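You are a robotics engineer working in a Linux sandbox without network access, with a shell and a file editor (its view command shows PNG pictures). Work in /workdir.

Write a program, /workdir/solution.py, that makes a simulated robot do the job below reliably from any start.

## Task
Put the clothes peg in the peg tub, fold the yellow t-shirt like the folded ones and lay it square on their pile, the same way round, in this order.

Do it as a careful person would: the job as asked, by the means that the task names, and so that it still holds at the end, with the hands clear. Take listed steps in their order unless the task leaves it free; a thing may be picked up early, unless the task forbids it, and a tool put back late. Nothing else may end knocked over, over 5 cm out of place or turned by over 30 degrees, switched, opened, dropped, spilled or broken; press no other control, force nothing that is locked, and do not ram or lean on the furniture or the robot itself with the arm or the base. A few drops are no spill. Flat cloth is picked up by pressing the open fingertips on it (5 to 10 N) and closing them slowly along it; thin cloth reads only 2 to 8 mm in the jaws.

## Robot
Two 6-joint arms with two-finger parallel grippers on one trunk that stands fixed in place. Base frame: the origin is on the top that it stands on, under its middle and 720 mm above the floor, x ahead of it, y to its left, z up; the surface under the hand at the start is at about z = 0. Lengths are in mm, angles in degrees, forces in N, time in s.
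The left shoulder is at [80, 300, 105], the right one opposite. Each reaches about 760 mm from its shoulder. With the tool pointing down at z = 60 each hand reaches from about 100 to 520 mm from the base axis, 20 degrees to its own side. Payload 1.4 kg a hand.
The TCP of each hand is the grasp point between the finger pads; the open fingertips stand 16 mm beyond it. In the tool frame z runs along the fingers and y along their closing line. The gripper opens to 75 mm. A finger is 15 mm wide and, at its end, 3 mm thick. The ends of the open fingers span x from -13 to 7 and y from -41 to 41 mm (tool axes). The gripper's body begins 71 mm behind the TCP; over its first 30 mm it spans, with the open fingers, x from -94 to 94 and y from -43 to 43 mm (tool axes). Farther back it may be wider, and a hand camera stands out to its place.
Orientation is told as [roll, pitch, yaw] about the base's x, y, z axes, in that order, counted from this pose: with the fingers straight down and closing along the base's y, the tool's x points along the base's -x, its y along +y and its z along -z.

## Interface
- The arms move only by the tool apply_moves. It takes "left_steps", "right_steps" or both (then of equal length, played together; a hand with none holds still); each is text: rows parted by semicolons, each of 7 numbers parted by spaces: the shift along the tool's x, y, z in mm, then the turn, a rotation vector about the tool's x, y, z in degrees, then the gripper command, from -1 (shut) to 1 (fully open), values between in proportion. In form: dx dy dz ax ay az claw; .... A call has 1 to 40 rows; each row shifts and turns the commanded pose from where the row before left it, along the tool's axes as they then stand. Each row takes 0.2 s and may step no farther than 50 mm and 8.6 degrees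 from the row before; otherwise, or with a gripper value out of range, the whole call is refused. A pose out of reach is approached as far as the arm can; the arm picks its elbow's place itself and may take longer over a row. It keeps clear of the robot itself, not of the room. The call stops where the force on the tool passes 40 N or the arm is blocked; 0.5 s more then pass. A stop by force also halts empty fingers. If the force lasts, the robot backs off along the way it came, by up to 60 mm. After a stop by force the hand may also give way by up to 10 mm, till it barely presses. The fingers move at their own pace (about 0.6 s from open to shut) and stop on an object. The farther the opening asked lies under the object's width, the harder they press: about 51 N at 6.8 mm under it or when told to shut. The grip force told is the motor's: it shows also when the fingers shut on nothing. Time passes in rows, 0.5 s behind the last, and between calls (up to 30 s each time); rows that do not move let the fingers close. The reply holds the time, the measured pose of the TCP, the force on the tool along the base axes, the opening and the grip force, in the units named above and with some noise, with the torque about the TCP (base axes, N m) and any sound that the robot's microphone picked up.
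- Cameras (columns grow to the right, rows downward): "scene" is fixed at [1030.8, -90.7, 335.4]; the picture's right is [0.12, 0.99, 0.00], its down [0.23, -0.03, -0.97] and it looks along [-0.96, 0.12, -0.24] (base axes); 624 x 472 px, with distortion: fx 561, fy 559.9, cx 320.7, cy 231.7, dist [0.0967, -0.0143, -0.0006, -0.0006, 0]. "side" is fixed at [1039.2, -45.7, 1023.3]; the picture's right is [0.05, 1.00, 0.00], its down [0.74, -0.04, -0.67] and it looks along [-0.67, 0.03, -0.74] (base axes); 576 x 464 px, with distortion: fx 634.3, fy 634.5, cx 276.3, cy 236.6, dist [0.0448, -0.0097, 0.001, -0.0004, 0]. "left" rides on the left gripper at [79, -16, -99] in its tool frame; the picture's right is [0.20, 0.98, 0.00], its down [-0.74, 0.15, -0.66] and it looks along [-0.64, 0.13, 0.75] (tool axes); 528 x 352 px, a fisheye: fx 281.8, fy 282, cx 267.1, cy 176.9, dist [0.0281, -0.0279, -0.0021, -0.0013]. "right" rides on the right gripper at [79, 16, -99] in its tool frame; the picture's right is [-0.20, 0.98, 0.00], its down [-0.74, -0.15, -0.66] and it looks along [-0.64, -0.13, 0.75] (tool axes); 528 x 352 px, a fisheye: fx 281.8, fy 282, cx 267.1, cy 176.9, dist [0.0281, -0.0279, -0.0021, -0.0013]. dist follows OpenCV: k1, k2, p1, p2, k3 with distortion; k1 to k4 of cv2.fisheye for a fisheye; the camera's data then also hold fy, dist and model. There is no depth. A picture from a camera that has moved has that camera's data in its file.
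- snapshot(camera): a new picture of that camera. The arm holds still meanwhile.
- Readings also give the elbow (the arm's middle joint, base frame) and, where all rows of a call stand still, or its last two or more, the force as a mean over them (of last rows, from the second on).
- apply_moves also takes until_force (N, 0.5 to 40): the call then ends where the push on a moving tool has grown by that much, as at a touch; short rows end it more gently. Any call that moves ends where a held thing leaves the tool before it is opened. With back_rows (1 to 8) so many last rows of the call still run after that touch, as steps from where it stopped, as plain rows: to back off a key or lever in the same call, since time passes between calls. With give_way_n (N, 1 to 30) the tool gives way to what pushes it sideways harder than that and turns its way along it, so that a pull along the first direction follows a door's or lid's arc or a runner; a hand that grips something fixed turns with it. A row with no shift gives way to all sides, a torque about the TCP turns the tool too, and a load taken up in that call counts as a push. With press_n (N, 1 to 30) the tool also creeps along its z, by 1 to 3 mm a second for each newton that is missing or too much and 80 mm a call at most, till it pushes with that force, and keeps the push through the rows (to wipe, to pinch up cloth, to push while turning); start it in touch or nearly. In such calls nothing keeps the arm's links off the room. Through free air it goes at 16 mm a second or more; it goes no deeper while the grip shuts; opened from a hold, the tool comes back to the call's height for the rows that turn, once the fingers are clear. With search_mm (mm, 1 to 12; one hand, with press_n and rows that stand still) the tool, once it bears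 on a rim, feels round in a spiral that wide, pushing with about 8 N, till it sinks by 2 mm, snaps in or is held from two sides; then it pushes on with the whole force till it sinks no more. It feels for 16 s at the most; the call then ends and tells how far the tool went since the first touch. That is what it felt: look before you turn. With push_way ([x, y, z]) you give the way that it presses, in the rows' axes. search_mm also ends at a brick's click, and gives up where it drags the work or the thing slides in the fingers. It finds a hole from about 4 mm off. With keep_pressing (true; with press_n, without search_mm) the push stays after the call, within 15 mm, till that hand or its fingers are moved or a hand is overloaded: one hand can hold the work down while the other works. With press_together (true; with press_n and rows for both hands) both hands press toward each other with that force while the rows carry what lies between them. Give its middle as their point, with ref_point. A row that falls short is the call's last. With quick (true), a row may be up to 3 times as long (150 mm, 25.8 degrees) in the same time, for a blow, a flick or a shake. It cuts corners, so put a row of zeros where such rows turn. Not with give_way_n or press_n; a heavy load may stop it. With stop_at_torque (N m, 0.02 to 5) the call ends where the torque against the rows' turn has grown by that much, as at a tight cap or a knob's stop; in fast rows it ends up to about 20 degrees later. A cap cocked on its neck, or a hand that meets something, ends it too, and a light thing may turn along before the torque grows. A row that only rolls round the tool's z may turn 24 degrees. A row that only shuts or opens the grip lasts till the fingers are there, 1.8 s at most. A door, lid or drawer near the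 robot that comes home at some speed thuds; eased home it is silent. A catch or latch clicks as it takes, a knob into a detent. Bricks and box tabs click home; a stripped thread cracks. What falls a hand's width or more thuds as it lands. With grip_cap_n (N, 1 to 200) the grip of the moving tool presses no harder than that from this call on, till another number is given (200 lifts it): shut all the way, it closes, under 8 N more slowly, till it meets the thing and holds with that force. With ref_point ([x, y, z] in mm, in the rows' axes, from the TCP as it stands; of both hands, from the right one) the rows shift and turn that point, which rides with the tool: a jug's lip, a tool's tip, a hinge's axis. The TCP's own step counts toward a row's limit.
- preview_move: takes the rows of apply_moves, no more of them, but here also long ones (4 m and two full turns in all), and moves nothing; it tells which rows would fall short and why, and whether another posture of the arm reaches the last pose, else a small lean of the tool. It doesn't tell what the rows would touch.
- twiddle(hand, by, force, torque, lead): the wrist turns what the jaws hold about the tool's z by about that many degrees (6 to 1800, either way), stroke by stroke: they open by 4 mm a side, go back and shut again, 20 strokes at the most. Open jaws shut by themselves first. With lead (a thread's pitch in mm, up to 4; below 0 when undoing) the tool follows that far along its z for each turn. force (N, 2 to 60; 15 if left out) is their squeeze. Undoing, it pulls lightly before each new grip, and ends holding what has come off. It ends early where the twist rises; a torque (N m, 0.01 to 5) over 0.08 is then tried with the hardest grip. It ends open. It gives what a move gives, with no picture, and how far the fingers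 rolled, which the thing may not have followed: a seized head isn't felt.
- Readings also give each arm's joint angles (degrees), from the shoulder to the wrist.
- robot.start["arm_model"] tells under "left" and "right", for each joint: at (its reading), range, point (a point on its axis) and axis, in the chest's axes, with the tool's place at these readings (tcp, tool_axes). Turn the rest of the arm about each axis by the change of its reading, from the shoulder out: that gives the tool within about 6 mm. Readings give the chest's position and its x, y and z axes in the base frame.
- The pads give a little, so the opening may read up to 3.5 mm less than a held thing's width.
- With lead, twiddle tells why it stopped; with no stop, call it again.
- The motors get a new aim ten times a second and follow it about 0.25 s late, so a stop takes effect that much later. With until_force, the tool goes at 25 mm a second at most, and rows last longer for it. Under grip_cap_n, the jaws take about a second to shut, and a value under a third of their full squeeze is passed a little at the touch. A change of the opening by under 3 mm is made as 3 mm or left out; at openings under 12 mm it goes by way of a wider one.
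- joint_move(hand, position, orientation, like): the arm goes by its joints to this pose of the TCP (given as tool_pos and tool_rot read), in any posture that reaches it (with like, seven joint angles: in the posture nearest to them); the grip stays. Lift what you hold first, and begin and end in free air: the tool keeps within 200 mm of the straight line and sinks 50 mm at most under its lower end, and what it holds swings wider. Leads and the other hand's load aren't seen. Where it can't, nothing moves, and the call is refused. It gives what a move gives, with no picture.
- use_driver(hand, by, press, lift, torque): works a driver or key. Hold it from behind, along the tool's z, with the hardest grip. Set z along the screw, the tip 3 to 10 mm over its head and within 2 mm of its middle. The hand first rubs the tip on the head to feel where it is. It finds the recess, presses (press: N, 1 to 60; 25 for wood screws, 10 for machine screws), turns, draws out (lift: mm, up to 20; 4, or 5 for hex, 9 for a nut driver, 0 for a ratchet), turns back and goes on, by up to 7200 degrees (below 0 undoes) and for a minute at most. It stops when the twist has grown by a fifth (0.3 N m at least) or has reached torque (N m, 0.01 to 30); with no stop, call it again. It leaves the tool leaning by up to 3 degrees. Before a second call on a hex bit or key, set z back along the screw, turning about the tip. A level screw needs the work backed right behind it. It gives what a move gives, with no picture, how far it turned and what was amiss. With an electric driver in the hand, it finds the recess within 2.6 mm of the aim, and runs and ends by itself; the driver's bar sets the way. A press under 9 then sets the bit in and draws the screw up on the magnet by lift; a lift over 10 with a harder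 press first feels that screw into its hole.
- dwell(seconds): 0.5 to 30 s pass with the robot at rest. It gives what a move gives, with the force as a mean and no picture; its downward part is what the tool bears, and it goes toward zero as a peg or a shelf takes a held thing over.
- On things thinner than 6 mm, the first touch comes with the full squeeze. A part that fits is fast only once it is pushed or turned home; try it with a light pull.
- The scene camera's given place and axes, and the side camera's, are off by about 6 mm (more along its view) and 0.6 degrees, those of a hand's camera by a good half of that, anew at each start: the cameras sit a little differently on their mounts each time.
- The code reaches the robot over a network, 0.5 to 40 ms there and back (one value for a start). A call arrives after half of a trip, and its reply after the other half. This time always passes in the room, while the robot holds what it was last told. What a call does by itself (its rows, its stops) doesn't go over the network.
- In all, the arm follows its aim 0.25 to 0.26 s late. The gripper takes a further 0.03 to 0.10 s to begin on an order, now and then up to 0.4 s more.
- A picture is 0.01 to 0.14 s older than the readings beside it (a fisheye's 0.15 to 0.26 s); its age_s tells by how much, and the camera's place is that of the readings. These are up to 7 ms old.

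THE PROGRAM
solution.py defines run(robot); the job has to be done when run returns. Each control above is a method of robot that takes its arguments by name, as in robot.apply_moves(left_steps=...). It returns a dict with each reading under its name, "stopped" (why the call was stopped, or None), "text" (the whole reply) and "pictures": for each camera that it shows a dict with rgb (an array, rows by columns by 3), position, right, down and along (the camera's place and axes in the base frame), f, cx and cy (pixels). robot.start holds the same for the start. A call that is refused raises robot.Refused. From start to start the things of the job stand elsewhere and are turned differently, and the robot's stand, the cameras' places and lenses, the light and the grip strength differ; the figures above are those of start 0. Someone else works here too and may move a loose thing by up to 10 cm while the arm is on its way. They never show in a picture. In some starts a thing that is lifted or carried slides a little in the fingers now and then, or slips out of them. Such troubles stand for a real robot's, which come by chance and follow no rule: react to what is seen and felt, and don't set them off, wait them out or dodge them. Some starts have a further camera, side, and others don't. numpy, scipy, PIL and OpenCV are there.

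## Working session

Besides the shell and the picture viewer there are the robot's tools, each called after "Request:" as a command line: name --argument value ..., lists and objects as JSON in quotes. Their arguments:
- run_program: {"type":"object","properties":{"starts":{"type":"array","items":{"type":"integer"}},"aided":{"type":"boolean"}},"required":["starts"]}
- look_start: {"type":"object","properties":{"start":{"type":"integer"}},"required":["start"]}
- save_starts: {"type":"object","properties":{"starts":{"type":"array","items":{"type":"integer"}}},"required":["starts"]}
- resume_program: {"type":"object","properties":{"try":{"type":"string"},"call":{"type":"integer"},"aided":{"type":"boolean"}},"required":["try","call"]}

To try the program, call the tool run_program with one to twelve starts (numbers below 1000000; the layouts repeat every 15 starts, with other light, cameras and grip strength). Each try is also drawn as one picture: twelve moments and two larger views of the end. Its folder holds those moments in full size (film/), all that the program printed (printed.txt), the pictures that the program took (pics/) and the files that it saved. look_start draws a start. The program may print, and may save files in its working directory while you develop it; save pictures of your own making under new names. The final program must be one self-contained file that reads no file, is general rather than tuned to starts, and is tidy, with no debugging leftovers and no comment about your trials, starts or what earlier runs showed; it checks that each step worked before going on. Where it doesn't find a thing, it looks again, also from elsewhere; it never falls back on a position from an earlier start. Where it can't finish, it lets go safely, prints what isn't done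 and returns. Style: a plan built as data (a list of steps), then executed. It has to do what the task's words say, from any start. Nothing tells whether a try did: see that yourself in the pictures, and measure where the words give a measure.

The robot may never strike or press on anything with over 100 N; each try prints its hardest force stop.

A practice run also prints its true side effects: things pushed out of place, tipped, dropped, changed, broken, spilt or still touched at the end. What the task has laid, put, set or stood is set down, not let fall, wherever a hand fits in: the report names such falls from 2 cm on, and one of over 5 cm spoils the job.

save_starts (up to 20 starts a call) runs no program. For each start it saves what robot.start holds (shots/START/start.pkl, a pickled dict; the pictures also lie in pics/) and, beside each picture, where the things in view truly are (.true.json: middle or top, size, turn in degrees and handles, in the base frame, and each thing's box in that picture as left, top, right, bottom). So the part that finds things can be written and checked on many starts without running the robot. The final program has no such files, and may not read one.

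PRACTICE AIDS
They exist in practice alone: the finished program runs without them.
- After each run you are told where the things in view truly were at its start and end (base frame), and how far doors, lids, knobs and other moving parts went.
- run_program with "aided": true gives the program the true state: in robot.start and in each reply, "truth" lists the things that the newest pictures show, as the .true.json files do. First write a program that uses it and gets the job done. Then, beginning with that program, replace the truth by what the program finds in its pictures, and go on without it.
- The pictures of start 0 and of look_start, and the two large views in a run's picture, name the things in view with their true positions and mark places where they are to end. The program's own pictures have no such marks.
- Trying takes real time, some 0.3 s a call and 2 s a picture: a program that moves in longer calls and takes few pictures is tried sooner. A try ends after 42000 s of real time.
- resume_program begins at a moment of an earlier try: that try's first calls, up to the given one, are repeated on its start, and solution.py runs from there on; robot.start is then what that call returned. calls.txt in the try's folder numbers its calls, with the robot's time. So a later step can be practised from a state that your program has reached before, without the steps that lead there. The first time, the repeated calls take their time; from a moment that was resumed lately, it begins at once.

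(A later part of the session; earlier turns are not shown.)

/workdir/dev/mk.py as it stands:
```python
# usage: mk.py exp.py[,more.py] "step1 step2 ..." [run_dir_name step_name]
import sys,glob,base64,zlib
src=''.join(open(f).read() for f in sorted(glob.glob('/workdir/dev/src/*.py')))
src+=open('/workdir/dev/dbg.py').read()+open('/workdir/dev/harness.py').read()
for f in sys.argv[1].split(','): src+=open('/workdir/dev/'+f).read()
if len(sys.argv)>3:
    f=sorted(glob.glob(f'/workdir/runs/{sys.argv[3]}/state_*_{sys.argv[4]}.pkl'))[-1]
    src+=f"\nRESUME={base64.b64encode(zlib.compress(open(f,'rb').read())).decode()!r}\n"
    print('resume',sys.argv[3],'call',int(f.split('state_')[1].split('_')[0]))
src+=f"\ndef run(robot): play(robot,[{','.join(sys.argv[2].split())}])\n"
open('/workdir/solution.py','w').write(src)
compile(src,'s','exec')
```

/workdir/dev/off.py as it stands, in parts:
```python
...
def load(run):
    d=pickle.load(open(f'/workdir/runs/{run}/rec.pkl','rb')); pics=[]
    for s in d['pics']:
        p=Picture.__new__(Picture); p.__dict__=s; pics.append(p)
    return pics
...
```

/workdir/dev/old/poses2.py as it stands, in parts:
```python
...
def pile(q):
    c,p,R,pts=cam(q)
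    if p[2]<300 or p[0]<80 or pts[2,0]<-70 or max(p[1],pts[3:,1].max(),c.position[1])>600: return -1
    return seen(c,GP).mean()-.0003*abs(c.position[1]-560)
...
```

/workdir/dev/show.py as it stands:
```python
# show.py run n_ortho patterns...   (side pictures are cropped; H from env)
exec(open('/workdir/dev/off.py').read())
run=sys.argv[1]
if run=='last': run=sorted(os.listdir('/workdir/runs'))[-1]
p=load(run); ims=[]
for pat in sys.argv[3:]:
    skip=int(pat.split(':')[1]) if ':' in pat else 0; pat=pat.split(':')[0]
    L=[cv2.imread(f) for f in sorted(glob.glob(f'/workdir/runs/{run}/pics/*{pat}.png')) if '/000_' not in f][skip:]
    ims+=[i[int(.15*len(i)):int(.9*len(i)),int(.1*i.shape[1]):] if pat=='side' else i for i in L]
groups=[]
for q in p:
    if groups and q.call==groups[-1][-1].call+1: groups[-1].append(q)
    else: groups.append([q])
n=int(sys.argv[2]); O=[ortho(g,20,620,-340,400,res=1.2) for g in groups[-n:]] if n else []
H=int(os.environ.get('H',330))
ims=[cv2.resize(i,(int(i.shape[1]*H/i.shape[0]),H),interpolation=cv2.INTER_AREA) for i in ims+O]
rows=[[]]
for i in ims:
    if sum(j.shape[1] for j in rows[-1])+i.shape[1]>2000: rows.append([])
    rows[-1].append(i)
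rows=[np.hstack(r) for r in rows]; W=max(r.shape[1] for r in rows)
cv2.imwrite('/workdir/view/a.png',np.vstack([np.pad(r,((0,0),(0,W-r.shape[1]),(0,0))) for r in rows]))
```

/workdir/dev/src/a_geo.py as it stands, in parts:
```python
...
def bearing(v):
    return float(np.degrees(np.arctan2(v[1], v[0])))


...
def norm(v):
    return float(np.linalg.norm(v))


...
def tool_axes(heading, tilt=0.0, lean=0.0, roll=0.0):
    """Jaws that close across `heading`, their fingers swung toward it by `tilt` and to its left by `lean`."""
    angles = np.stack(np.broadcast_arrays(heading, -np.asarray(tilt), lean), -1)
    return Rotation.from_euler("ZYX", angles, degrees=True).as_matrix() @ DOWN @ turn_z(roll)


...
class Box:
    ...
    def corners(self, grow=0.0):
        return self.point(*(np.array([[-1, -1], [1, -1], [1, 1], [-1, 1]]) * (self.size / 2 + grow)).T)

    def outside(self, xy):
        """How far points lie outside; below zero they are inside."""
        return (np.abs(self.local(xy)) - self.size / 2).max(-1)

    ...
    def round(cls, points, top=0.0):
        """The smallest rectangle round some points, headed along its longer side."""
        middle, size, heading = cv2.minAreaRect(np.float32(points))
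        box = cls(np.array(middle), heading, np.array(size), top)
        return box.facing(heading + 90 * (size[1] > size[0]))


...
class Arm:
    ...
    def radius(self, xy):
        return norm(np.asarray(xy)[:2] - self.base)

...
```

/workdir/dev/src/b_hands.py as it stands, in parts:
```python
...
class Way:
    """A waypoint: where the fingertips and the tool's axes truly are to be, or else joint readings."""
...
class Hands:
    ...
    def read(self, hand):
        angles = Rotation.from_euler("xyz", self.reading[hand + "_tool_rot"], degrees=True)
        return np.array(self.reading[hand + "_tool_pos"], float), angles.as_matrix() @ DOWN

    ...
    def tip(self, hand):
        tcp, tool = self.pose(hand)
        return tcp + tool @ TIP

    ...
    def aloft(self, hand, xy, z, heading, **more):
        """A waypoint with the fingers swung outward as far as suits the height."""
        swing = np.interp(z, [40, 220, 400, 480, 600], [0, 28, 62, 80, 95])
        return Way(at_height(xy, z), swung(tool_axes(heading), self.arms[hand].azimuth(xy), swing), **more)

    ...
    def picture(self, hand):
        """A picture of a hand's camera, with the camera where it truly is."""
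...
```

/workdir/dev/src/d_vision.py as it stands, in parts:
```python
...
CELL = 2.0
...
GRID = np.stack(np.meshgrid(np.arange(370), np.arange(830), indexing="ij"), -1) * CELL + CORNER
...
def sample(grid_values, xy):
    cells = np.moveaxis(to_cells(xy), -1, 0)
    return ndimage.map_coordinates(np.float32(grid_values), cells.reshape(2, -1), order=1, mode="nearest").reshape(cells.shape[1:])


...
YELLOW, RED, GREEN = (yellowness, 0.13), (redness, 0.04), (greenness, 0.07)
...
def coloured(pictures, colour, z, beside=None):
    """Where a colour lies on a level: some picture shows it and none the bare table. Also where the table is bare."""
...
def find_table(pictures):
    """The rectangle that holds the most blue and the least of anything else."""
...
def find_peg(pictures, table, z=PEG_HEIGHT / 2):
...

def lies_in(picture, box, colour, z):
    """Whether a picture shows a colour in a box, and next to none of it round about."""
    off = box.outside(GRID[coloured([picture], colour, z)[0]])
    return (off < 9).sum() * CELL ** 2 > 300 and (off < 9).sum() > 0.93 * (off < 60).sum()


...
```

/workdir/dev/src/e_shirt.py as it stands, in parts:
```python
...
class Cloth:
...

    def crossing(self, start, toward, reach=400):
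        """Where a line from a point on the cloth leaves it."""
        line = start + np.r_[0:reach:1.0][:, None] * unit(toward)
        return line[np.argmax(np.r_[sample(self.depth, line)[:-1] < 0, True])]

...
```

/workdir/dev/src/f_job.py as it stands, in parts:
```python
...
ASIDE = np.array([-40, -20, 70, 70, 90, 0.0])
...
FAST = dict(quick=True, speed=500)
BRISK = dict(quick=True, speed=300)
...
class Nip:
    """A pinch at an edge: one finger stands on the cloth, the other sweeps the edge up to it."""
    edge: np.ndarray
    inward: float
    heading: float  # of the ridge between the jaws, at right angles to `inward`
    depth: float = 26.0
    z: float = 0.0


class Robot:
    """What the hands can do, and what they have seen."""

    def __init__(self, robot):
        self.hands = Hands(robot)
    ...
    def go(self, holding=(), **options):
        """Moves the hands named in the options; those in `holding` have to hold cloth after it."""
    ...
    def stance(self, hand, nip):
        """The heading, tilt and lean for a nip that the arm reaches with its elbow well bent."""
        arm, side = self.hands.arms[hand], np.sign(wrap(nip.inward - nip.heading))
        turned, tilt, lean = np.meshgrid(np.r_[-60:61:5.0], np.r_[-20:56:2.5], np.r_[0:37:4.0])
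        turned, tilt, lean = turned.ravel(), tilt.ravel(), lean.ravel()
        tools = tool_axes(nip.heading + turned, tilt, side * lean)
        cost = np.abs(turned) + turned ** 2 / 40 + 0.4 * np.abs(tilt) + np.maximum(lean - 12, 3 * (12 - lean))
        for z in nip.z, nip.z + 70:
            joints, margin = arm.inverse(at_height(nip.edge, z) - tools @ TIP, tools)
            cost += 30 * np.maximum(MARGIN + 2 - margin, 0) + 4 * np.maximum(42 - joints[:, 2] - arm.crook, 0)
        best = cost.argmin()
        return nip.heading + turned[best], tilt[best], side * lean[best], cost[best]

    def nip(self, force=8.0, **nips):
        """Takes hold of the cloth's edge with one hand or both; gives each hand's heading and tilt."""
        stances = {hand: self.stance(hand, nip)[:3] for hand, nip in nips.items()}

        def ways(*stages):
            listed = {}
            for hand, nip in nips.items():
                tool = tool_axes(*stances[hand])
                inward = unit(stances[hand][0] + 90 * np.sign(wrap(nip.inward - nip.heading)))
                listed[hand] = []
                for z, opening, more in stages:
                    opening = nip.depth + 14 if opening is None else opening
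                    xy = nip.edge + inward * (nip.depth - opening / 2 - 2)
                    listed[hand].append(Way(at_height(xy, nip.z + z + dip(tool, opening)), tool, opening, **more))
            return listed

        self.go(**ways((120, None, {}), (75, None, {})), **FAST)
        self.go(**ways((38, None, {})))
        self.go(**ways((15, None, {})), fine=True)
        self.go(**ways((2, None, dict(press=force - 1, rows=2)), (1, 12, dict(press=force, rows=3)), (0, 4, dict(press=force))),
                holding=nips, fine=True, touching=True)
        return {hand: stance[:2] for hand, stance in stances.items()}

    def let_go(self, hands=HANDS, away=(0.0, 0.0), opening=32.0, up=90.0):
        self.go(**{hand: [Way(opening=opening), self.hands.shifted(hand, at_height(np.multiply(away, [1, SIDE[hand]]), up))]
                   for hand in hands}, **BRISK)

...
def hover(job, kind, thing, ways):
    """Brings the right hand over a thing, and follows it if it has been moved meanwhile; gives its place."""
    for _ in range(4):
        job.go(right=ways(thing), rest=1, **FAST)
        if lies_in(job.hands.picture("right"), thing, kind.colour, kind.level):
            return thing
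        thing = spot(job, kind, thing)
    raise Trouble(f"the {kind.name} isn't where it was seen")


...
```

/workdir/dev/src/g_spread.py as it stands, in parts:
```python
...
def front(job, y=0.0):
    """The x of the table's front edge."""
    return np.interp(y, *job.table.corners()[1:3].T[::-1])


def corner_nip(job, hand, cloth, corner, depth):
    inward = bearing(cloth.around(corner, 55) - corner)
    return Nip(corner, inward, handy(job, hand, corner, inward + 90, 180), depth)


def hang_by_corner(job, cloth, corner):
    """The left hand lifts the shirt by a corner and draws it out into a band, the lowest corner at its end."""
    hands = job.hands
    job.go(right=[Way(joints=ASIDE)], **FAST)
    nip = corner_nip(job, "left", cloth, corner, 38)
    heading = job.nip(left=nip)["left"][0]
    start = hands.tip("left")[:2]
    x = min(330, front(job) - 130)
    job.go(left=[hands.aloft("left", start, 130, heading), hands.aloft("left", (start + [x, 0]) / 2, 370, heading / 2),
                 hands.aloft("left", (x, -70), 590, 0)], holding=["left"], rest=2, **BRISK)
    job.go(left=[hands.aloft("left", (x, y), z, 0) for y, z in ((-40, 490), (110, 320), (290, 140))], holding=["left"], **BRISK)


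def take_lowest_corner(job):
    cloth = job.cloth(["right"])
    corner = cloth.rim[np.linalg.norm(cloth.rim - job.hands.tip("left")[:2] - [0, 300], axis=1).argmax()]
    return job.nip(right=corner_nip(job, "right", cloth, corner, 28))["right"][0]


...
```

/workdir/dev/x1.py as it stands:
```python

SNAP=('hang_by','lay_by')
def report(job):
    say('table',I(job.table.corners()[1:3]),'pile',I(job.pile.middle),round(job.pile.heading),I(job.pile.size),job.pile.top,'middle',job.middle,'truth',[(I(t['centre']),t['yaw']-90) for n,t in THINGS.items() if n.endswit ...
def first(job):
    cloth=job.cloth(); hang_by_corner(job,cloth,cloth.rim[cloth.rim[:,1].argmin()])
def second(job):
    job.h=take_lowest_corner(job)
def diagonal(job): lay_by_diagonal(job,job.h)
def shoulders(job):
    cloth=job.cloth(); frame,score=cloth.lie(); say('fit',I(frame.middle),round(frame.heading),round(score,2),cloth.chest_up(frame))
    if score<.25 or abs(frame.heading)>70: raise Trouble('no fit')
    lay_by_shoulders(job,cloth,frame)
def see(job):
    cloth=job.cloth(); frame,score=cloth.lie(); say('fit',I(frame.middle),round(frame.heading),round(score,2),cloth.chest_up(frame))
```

```bash
cd /workdir; cut -c1-280 dev/old/e13.py | sed -n '1,54p;78,200p'; H=400 python3 dev/show.py 037_start51 2 side scene 2>&1 | tail -2
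```

```text
def scoop(job,edge,inward,hd,deg=50,opening=50,depth=30,h='left'):
    """lower finger slides under the edge"""
    hands=job.hands; d=at_height(unit(inward),0); e=at_height(edge,0); a=np.radians(deg)
    up=d*np.cos(a)+np.array([0,0,np.sin(a)])
    def W(s,z,op,**k):
        w=lean(e+d*s+[0,0,z]+up*(op/2+2),hd,inward,deg); w.opening=op
        for n,v in k.items(): setattr(w,n,v)
        return w
    hands.move({h:[W(-25,110,opening),W(-25,30,opening)]},rest=1,**FAST)
    hands.move({h:[W(-22,10,opening)]},fine=True)
    hands.move({h:[W(-18,0,opening,press=3,rows=2),W(depth,0,opening,press=3)]},fine=True,touching=True,speed=100); snap(hands,'side','scene',h)
    hands.move({h:[W(depth,1,12,rows=4),Way(opening=0)]},fine=True,touching=True)
def t2grab(job):
    scoop(job,(162,108),-90,0)
def t2carry(job):
    hands=job.hands; h='left'; c=np.array([208,552.]); yaw=111; b=unit(yaw)
    hands.move({h:[lean((170,50,90),0,-90,40),lean((200,0,200),0,-90,30),lean((300,30,280),0,-60,35),Way((370,250,320),0,50)]},speed=200); snap(hands,'side','scene')
    P=lambda s,z,d:lean((*(c+b*s),62+z),yaw-90,yaw,d)
    hands.move({h:[P(60,250,60),P(95,225,60)]},speed=200,rest=2); snap(hands,'side','scene')
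    hands.move({h:[P(80,180,55),P(0,110,50),P(-60,45,45),P(-82,14,45)]},speed=130); snap(hands,'side','scene')
    hands.move({h:[Way(opening=25),P(-125,25,45),P(-150,120,30)]},speed=150)
    hands.move({h:[Way((260,480,260),60,40)]},rest=2); job.pics=[hands.picture(h)]; snap(hands,'side','scene')
def TW(tip,hd,tilt=0,ln=0,roll=0,**k):
    w=Way(tip,hd,**k); w.tool=turn_z(hd)@turn([0,-1,0],tilt)@turn([1,0,0],ln)@DOWN@turn_z(roll); return w
def half3(job):
    hands=job.hands; yl,yr=122,-92; yc=(yl+yr)/2; s=(yl-yr)/2-14; xg=512
    pinch2(job,{'left':((xg,yc+s),-5),'right':((xg,yc-s),5)},n=0,opening=40,z=1)
    def W(x,z,ln,roll,t=0,y=5,s=s-4): return (TW((x,y+s,z),0,t,-ln,roll),TW((x,y-s,z),0,t,ln,-roll))
    job.W=None
    both(job,[W(515,70,25,15,15,y=10),W(510,150,45,45,25),W(500,205,50,70,30)],speed=150,rest=2); snap(hands,'side','scene')
    xn=corner(4)[0]-20; say('neck top',xn); y=corner(4)[1]; xf=xn+245; R=241-28
    A=lambda a,k=1:(xf+R*np.cos(np.radians(a)),R*np.sin(np.radians(a))*k+18)
    both(job,[W(*A(95,.85),50,100,20,y),W(*A(130,.8),50,130,5,y),W(*A(160,.7),50,155,0,y),W(*A(180),50,165,0,y)],speed=150); snap(hands,'side')
    both(job,[(Way(opening=20),)*2,W(xf-R,50,50,165,0,y,s+40),W(xf-R+30,150,30,120,0,y,s+80)],speed=200)
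    look(job,'half')
def t4(job):
    hands=job.hands; h='left'; n=corner(4); g=np.array([n[0]+14,n[1]]); tau=20
    hands.move({'right':[Way(joints=PARK)]},**FAST)
    W=lambda z,ln=10,**k:TW((*g,z),-90,tau,ln,**k)
    hands.move({h:[W(120,opening=50),W(50)]},rest=2,**FAST); hands.move({h:[W(30)]},fine=True)
    hands.move({h:[W(8,press=7,rows=2),W(4,press=8,opening=0)]},fine=True,touching=True)
    hands.move({h:[TW((g[0]+25,g[1],90),-90,tau,30),TW((g[0]+110,g[1],210),-90,tau,25),TW((g[0]+190,g[1]+30,300),-80,tau+15,10)]},speed=180); snap(hands,'side','scene')
    c=np.array([208,552.]); yaw=111; a=unit(yaw-90)
    P=lambda s,z,d,t=tau:TW((*(c+a*s),62+z),yaw,t,-d)
    hands.move({h:[TW((440,300,320),10,45),P(125,255,25,35)]},speed=200,rest=4); snap(hands,'side')
    hands.move({h:[P(125,215,25,30),P(50,150,30),P(-40,70,35),P(-90,22,40)]},speed=130); snap(hands,'side')
    hands.move({h:[Way(opening=22),P(-120,40,40),P(-130,120,20)]},speed=150)
    hands.move({h:[Way((170,440,250),50,10)]},rest=2); job.pics=[hands.picture(h)]
    hands.move({h:[Way(joints=LOOK)]},**FAST); snap(hands,'side')
def bent_tilt(arm,tip,hd,ln,tilt=0,bend=42):
    for t in np.r_[tilt:60:2.]:
        R=TW(tip,hd,t,ln).tool; q,m=arm.inverse(tip-R@TIP,R)
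        if m>MARGIN and q[2]+arm.crook>bend: return t
    return tilt
    look(job,'half')
def t4(job):
    hands=job.hands; h='left'; n=corner(4); g=np.array([n[0]+30,n[1]]); tau=20
    hands.move({'right':[Way(joints=PARK)]},**FAST)
    nip(job,{h:((n[0]-3,n[1]),-90,1)},opening=55,depth=42,tilt=tau)
    hands.move({h:[TW((g[0]+25,g[1],90),-90,tau,30),TW((g[0]+110,g[1],210),-90,tau,25),TW((g[0]+190,g[1]+30,300),-80,tau+15,10)]},speed=180); snap(hands,'side','scene')
    c=np.array([208,552.]); yaw=111; a=unit(yaw-90)
    P=lambda s,z,d,t=tau:TW((*(c+a*s),62+z),yaw,t,-d)
    hands.move({h:[TW((440,300,320),10,45),P(125,245,25,35)]},speed=200,rest=4); snap(hands,'side')
    hands.move({h:[P(125,205,25,30),P(50,140,30),P(-30,65,35),P(-75,22,40)]},speed=130); snap(hands,'side')
    hands.move({h:[Way(opening=22),P(-110,45,40),P(-125,120,20)]},speed=150)
    hands.move({h:[Way((170,440,250),50,10)]},rest=2); job.pics=[hands.picture(h)]
    hands.move({h:[Way(joints=LOOK)]},**FAST); snap(hands,'side')
def half3(job):
    hands=job.hands; yl,yr=122,-88; yc=(yl+yr)/2; s=(yl-yr)/2-7; xg=512
    nip(job,{'left':((xg,yl),0,-1),'right':((xg,yr),0,1)})
    def W(x,z,ln,roll,t=0,y=5,s=s): return (TW((x,y+s,z),0,t,-ln,roll),TW((x,y-s,z),0,t,ln,-roll))
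    both(job,[W(535,35,25,5,25,y=10),W(570,60,35,20,30,y=0)],speed=150,rest=1); snap(hands,'side')
    xn=corner(4)[0]-20; say('neck top',xn); y=corner(4)[1]; xf=xn+245; R=241-30
    A=lambda a,k=1:(xf+R*np.cos(np.radians(a)),R*np.sin(np.radians(a))*k+18)
    both(job,[W(*A(50,.8),42,50,25,y/2),W(*A(95,.85),42,95,15,y),W(*A(130,.8),40,122,5,y)],speed=150); snap(hands,'side','scene')
    both(job,[W(*A(160,.7),38,143,0,y),W(*A(180),36,152,0,y)],speed=150); snap(hands,'side')
    both(job,[(Way(opening=20),)*2,W(xf-R,60,30,145,0,y,s+30),W(xf-R+40,150,15,110,10,y,s+60)],speed=200)
    look(job,'half')
def page(job):
    hands=job.hands; h='left'
    hands.move({'right':[Way(joints=PARK)]},**FAST)
    T=nip(job,{h:((262,-143),0,1)},opening=45,depth=32,ln=0)[h]
    c=np.array([208,552.]); yaw=111; b=unit(yaw)
    hands.move({h:[TW((262,-90,100),0,T,-15),TW((275,20,185),0,20,-25),TW((295,150,185),0,25,-20),TW((305,280,130),5,10,-10)]},speed=300,quick=True); snap(hands,'side','scene')
    P=lambda s,z,d=0:TW((*(c+b*s-8*unit(21)),62+z),yaw-90,0,d)
    hands.move({h:[P(-170,70),P(-90,60),P(-30,28)]},speed=180); snap(hands,'side')
    hands.move({h:[P(20,20),P(92,18,-15)]},speed=150); snap(hands,'side')
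    hands.move({h:[Way(opening=30),P(125,40,-10),P(130,110,0)]},speed=150)
    hands.move({h:[Way(joints=[-55,-5,75,88,90,0],opening=75)]},rest=2,**FAST); job.pics=[hands.picture(h)]
    hands.move({h:[Way(joints=LOOK)]},**FAST); snap(hands,'side')
```

View /workdir/view/a.png

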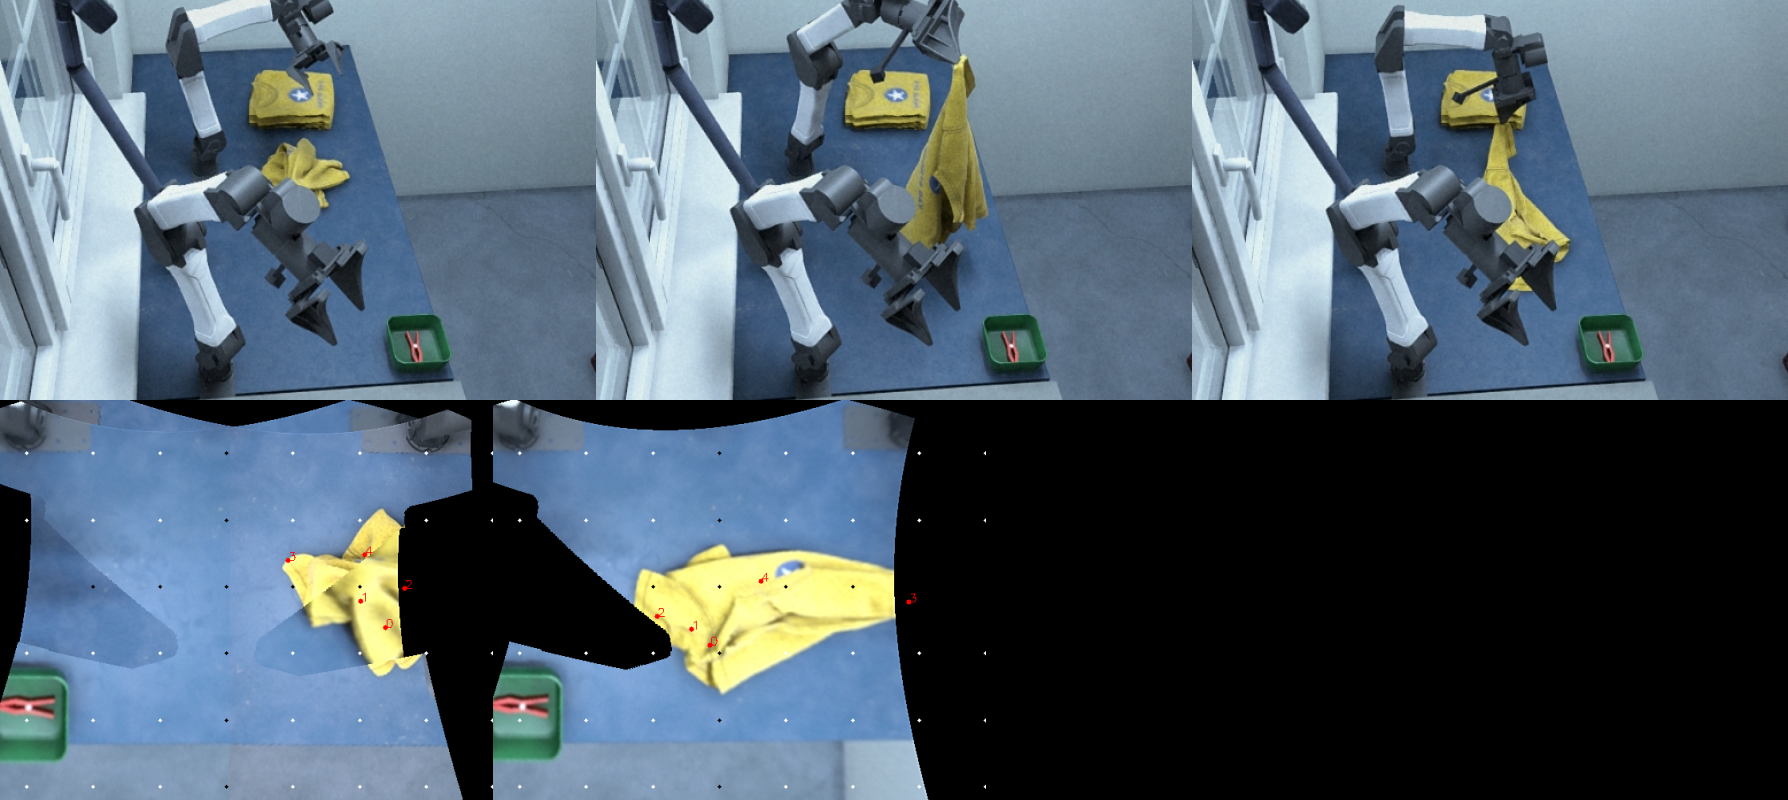

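```bash
cd /workdir; for r in 031 032 033 034; do echo $r; grep -E "^==" runs/${r}_start12/log.txt | tr '\n' ' '; ls runs/${r}_start12 | tr '\n' ' '; echo; done; tail -22 runs/034_start12/log.txt | cut -c1-250; python3 - <<'EOF'
import cv2,glob,numpy as np
ims=[]
for r in ('033','034'):
    L=[f for f in sorted(glob.glob(f'/workdir/runs/{r}_start12/pics/*.png')) if '/000_' not in f and ('side' in f or 'left' in f)]
    print(len(L))
    for f in L[-8:]:
        i=cv2.imread(f); i=cv2.resize(i,(490,380)); cv2.putText(i,r+f[-13:],(5,20),0,.6,(0,0,255),2); ims.append(i)
while len(ims)%4: ims.append(ims[0]*0)
cv2.imwrite('/workdir/view/a.png',np.vstack([np.hstack(ims[i:i+4]) for i in range(0,len(ims),4)]))
EOF
```

```text
031
== half3 log.txt pics printed.txt solution.py 
032
== half3 calls.txt film film.png log.txt pics printed.txt rec.pkl solution.py 
033
== half3 == t4 calls.txt film film.png log.txt pics printed.txt rec.pkl solution.py state_147_half3.pkl state_164_t4.pkl top_146_half.png 
034
== page calls.txt film film.png log.txt pics printed.txt rec.pkl solution.py state_164_page.pkl 
== page
[148 85s 180+1.6] page  |r [273,-494,400] h-40 t62 lv-0.9 F[2,1,6] op74.4/0 T [[167,54,2],[147,-113,2],[258,-84,27],[283,48,28]] [170,-22,2]
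[149 86s 182+1.8] <lambda>  |l [259,-135,79]e[-3,1,1] h-0 t28 lv-0.0 F[3,-12,4] op45.0/0 T [[167,54,2],[147,-113,2],[258,-84,27],[283,48,28]] [170,-22,2]
[150 87s 183+0.8] <lambda>  |l [262,-134,40]e[0,2,-1] h-0 t28 lv0.1 F[2,-13,2] op45.0/0 T [[167,54,2],[147,-113,2],[258,-84,27],[283,48,28]] [170,-22,2]
[151 90s 183+0.7] <lambda>  |l [262,-136,22]e[0,0,3] h0 t28 lv-0.3 F[-3,11,-3] op45.0/0 T [[167,54,2],[147,-113,2],[258,-84,27],[283,48,28]] [170,-22,2]
[152 109s 185+1.9] <lambda>  |l [262,-123,8]e[0,-8,5] h-0 t28 lv-1.5 F[0,-8,10] op5.1/57 T [[166,52,2],[148,-122,2],[257,-90,18],[282,44,28]] [170,-27,3]
[153 136s 188+3.0] page  |l [306,279,130]e[1,-1,0] h3 t15 lv-10.0 F[-6,-1,-5] op5.1/57 T [[164,135,18],[205,247,111],[301,270,81],[302,156,11]] [206,233,40]
[156 158s 190+2.3] page  |l [212,518,90]e[1,-3,0] h21 t1 lv-1.0 F[-2,-6,-3] op4.8/57 T [[135,292,17],[136,444,89],[225,473,67],[268,338,9]] [157,395,45]
[158 178s 192+1.7] page  |l [170,629,83]e[2,-6,3] h20 t12 lv-11.5 F[-4,-12,-3] op4.8/57 T [[115,384,15],[102,553,77],[192,580,67],[239,439,39]] [123,493,71]
[160 195s 194+1.9] page  |l [155,669,168]e[1,-1,-4] h22 t11 lv9.1 F[-3,-6,-4] op30.0/0 T [[115,384,14],[93,563,76],[193,579,67],[238,442,36]] [123,489,70]
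[161 196s 196+1.4] page  |l [194,506,250] h57 t20 lv1.9 F[-1,-1,-1] op75.0/0 T [[115,384,14],[93,563,76],[193,579,67],[238,442,36]] [123,489,70]
[163 198s 197+1.3] page  |l [343,200,324] h98 t59 lv-32.1 F[-2,0,-2] op75.0/0 T [[115,384,14],[93,563,76],[193,579,67],[238,442,36]] [123,489,70]
11
6
```

View /workdir/view/a.png

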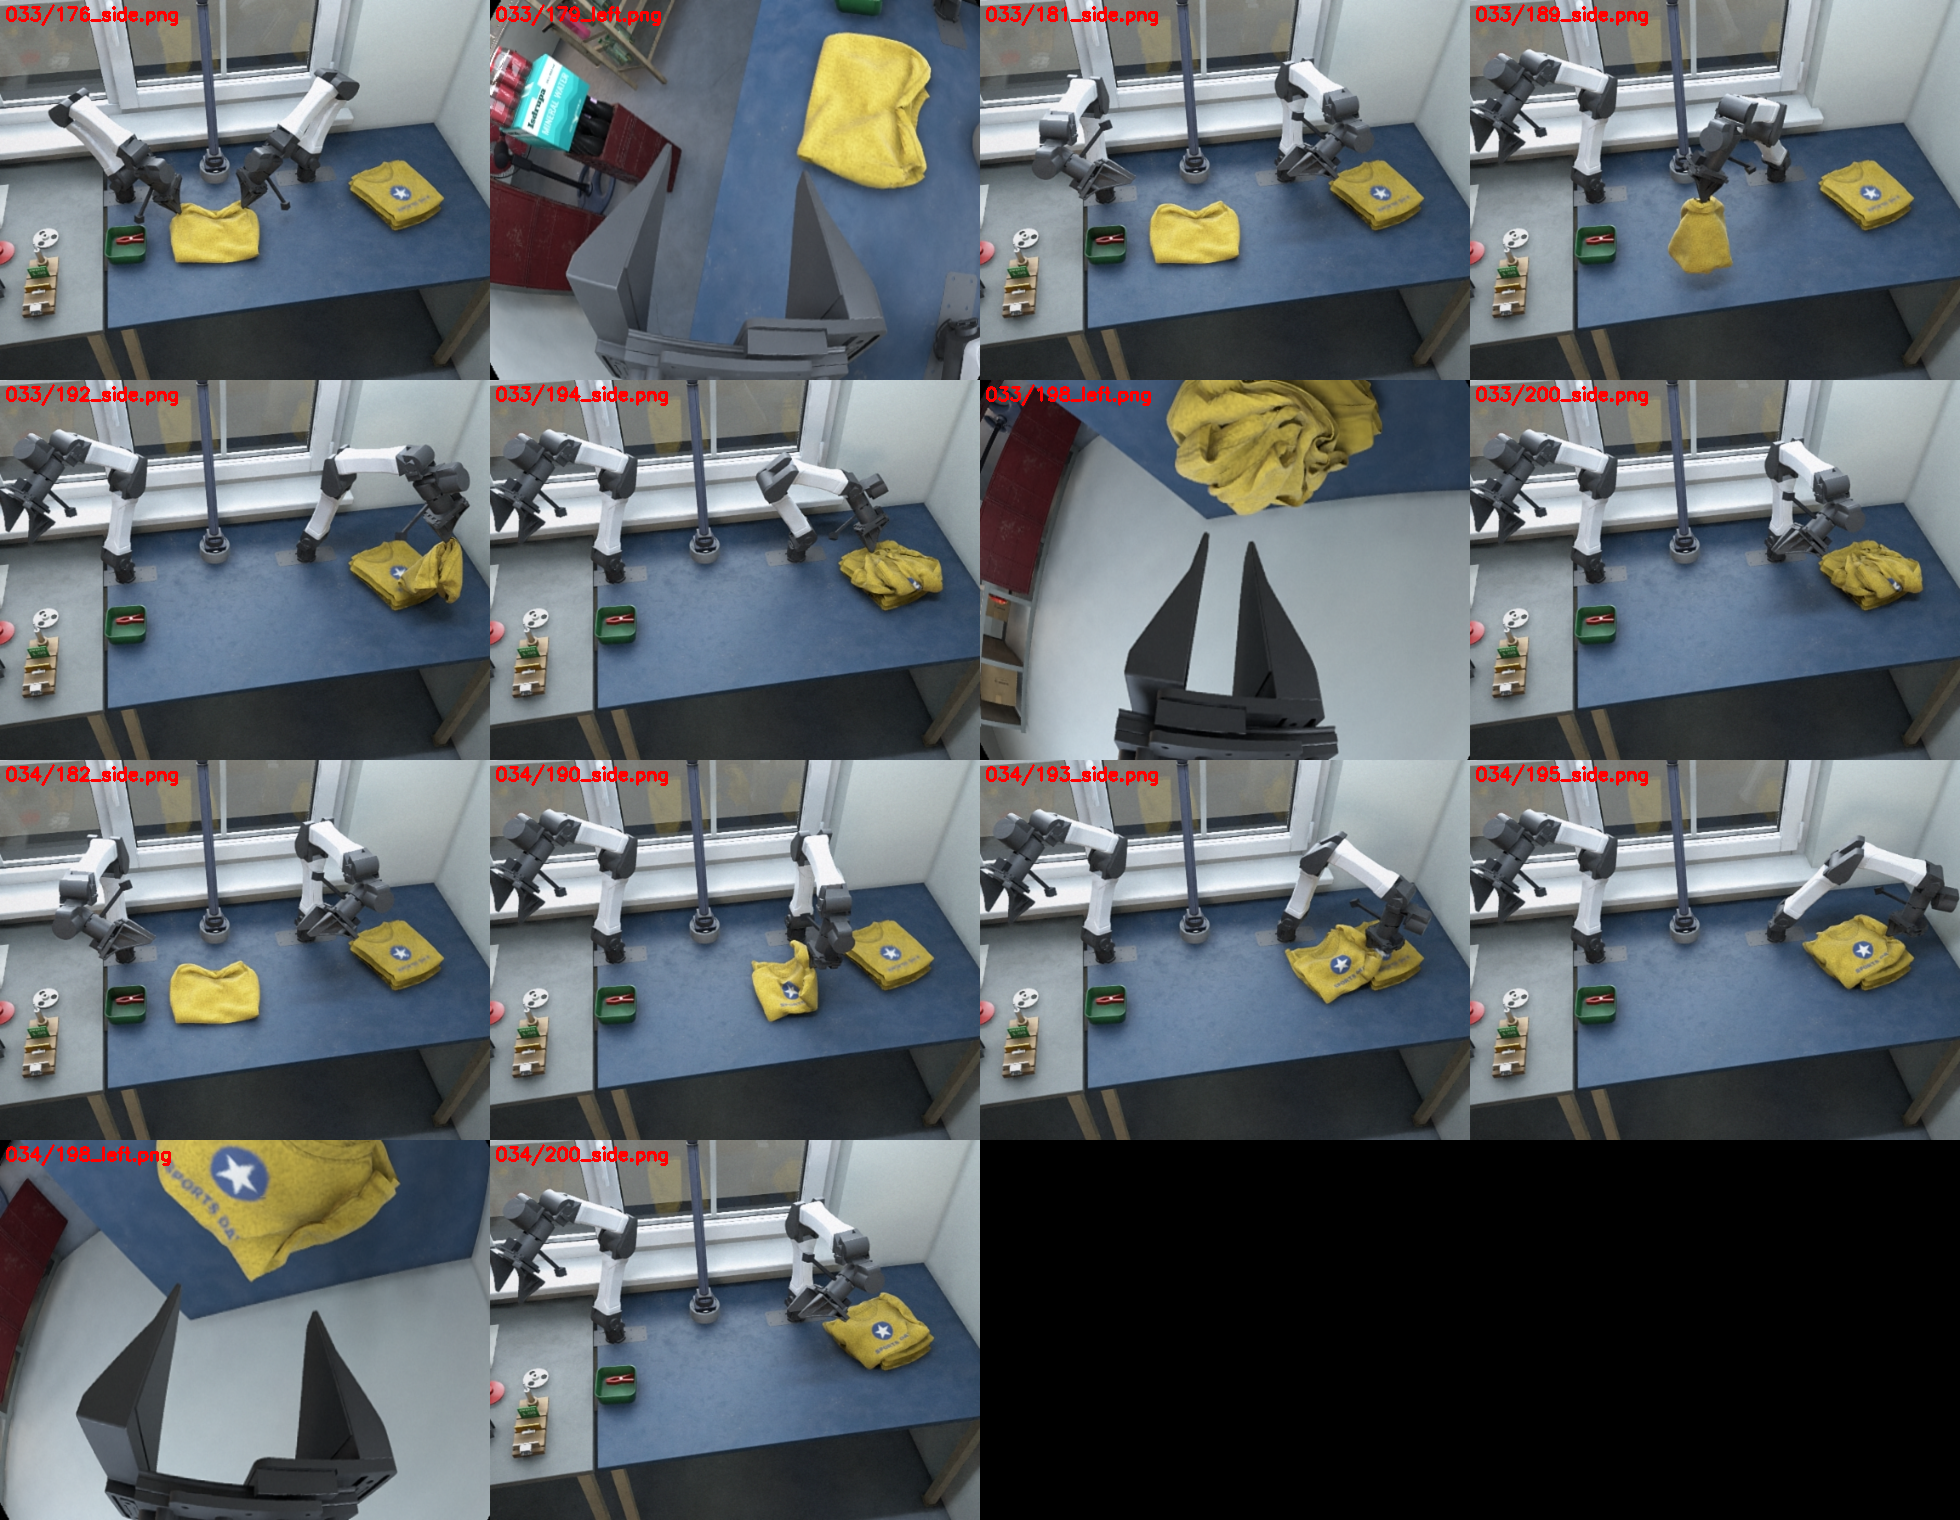

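```bash
cd /workdir; python3 - <<'EOF'
def sub(f,a,b,n=1):
    s=open(f).read(); assert a in s,(f,a); open(f,'w').write(s.replace(a,b,n))
V='dev/src/d_vision.py'; J='dev/src/f_job.py'; G='dev/src/g_spread.py'
sub(V,'return (off < 9).sum() * CELL ** 2 > 300 and (off < 9).sum() > 0.93 * (off < 60).sum()','return (off < 13).sum() * CELL ** 2 > 300 and (off < 13).sum() > 0.93 * (off < 60).sum()')
sub(J,'''    depth: float = 26.0
    z: float = 0.0
''','''    depth: float = 26.0
    thick: float = 3.0
    z: float = 0.0

    @property
    def opening(self):
        return self.depth + 14
''')
sub(J,'''        turned, tilt, lean = np.meshgrid(np.r_[-60:61:5.0], np.r_[-20:56:2.5], np.r_[0:37:4.0])
        turned, tilt, lean = turned.ravel(), tilt.ravel(), lean.ravel()
        tools = tool_axes(nip.heading + turned, tilt, side * lean)
        cost = np.abs(turned) + turned ** 2 / 40 + 0.4 * np.abs(tilt) + np.maximum(lean - 12, 3 * (12 - lean))
''','''        turned, tilt, off = (a.ravel() for a in np.meshgrid(np.r_[-60:61:5.0], np.r_[-20:56:2.5], np.r_[-6:25:3.0]))
        lean = bearing([nip.opening, nip.thick]) + off
        tools = tool_axes(nip.heading + turned, tilt, side * lean)
        cost = np.abs(turned) + turned ** 2 / 40 + 0.4 * np.abs(tilt) + np.maximum(2.5 * off, -4 * off)
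''')
sub(J,'opening = nip.depth + 14 if opening is None else opening','opening = nip.opening if opening is None else opening')
sub(J,'def nip(self, force=8.0, **nips)','def nip(self, force=7.0, **nips)')
s=open(G).read()
a=s.index('def hang_by_corner'); b=s.index('def take_lowest_corner')
s=s[:a]+'''def fetch_corner(job, cloth, corner):
    """The right hand draws a corner to where the left one reaches it."""
    hands, goal = job.hands, np.array([min(390, front(job) - 70), job.middle + 60])
    heading = job.nip(right=corner_nip(job, "right", cloth, corner, 38))["right"][0]
    start = hands.tip("right")[:2]
    job.go(right=[hands.aloft("right", xy, z, heading) for xy, z in ((start, 110), (goal - [30, 110], 170), (goal, 20))],
           holding=["right"], **BRISK)
    job.let_go(["right"], away=(0, -20), opening=45)
    cloth = job.cloth()
    tips = cloth.tips()
    return cloth, tips[np.linalg.norm(tips - goal, axis=1).argmin()]


def hang_by_corner(job, cloth, corner):
    """The left hand lifts the shirt by a corner and draws it out into a band, the lowest corner at its end."""
    hands = job.hands
    if not 170 < hands.arms["left"].radius(corner) < 470:
        cloth, corner = fetch_corner(job, cloth, corner)
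    job.go(right=[Way(joints=ASIDE)], **FAST)
    heading = job.nip(left=corner_nip(job, "left", cloth, corner, 38))["left"][0]
    x, first, last = min(310, front(job) - 140), job.middle / 4 - 130, min(290, job.pile.corners()[:, 1].min())
    path = (first + 70, 380), (first, 590), (first + 80, 520), (last, 600 - 0.9 * (last - first))
    job.go(left=[hands.aloft("left", hands.tip("left"), 130, heading)] + [hands.aloft("left", (x, y), z, -30) for y, z in path],
           holding=["left"], **BRISK)


'''+s[b:]
open(G,'w').write(s)
sub('dev/src/e_shirt.py','''    def crossing(''','''    def tips(self):
        """The points where the silhouette sticks out."""
        filling = sample(ndimage.gaussian_filter(np.float32(self.mask), 22 / CELL), self.rim)
        return self.rim[(filling == ndimage.minimum_filter1d(filling, 31, mode="wrap")) & (filling < 0.4)]

    def crossing(''')
EOF
cat > dev/t1.py <<'EOF'
exec(open('/workdir/dev/off.py').read())
p=load('037_start45'); T=find_table(p[:16])
for q in p[18:]:
    g=find_peg([q],T); print(q.call,g and (g.middle.round(),g.size.round()))
EOF
python3 dev/t1.py; python3 dev/mk.py x1.py "look_round find_the_pile report put_peg_in_tub make_room first second diagonal shoulders see"
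```

```text
33 None
35 (array([436., -86.]), array([82., 28.]))
37 (array([436., -85.]), array([87., 28.]))
39 (array([434., -87.]), array([82., 28.]))
41 (array([434., -86.]), array([86., 27.]))
43 (array([433., -87.]), array([81., 28.]))
45 (array([434., -86.]), array([87., 28.]))
47 (array([433., -87.]), array([81., 28.]))
49 (array([435., -86.]), array([88., 28.]))
51 (array([432., -87.]), array([82., 28.]))
```

```bash
cd /workdir; cat > dev/t1.py <<'EOF'
exec(open('/workdir/dev/off.py').read())
p=load('037_start45'); T=find_table(p[:16])
for a,q in zip(p[19::2],p[20::2]):
    g=find_peg([a],T); P=GRID[coloured([q],RED,8.5)[0]]; off=g.outside(P); print(q.call,(off<9).sum(),(off<13).sum(),(off<60).sum(),P[(off>13)&(off<60)].mean(0))
EOF
python3 dev/t1.py
```

```text
37 412 412 608 [532.33673469 -83.31632653]
41 409 409 614 [529.80487805 -84.0097561 ]
45 413 413 592 [528.99441341 -83.47486034]
49 412 412 591 [529.73184358 -84.11173184]
```

```bash
cd /workdir; python3 - <<'EOF'
def sub(f,a,b,n=1):
    s=open(f).read(); assert a in s,(f,a); open(f,'w').write(s.replace(a,b,n))
V='dev/src/d_vision.py'; J='dev/src/f_job.py'
sub(V,'def lies_in(picture, box, colour, z):','def lies_in(picture, table, box, colour, z):')
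sub(V,'off = box.outside(GRID[coloured([picture], colour, z)[0]])','off = box.outside(GRID[coloured([picture], colour, z)[0] & (table.outside(GRID) < -25)])')
sub(V,'(off < 13).sum() * CELL ** 2 > 300 and (off < 13).sum()','(off < 10).sum() * CELL ** 2 > 300 and (off < 10).sum()')
sub(J,'lies_in(job.hands.picture("right"), thing,','lies_in(job.hands.picture("right"), job.table, thing,')
EOF
python3 dev/mk.py x1.py "look_round find_the_pile report put_peg_in_tub make_room first second diagonal shoulders see"
```

```text
(no output)
```

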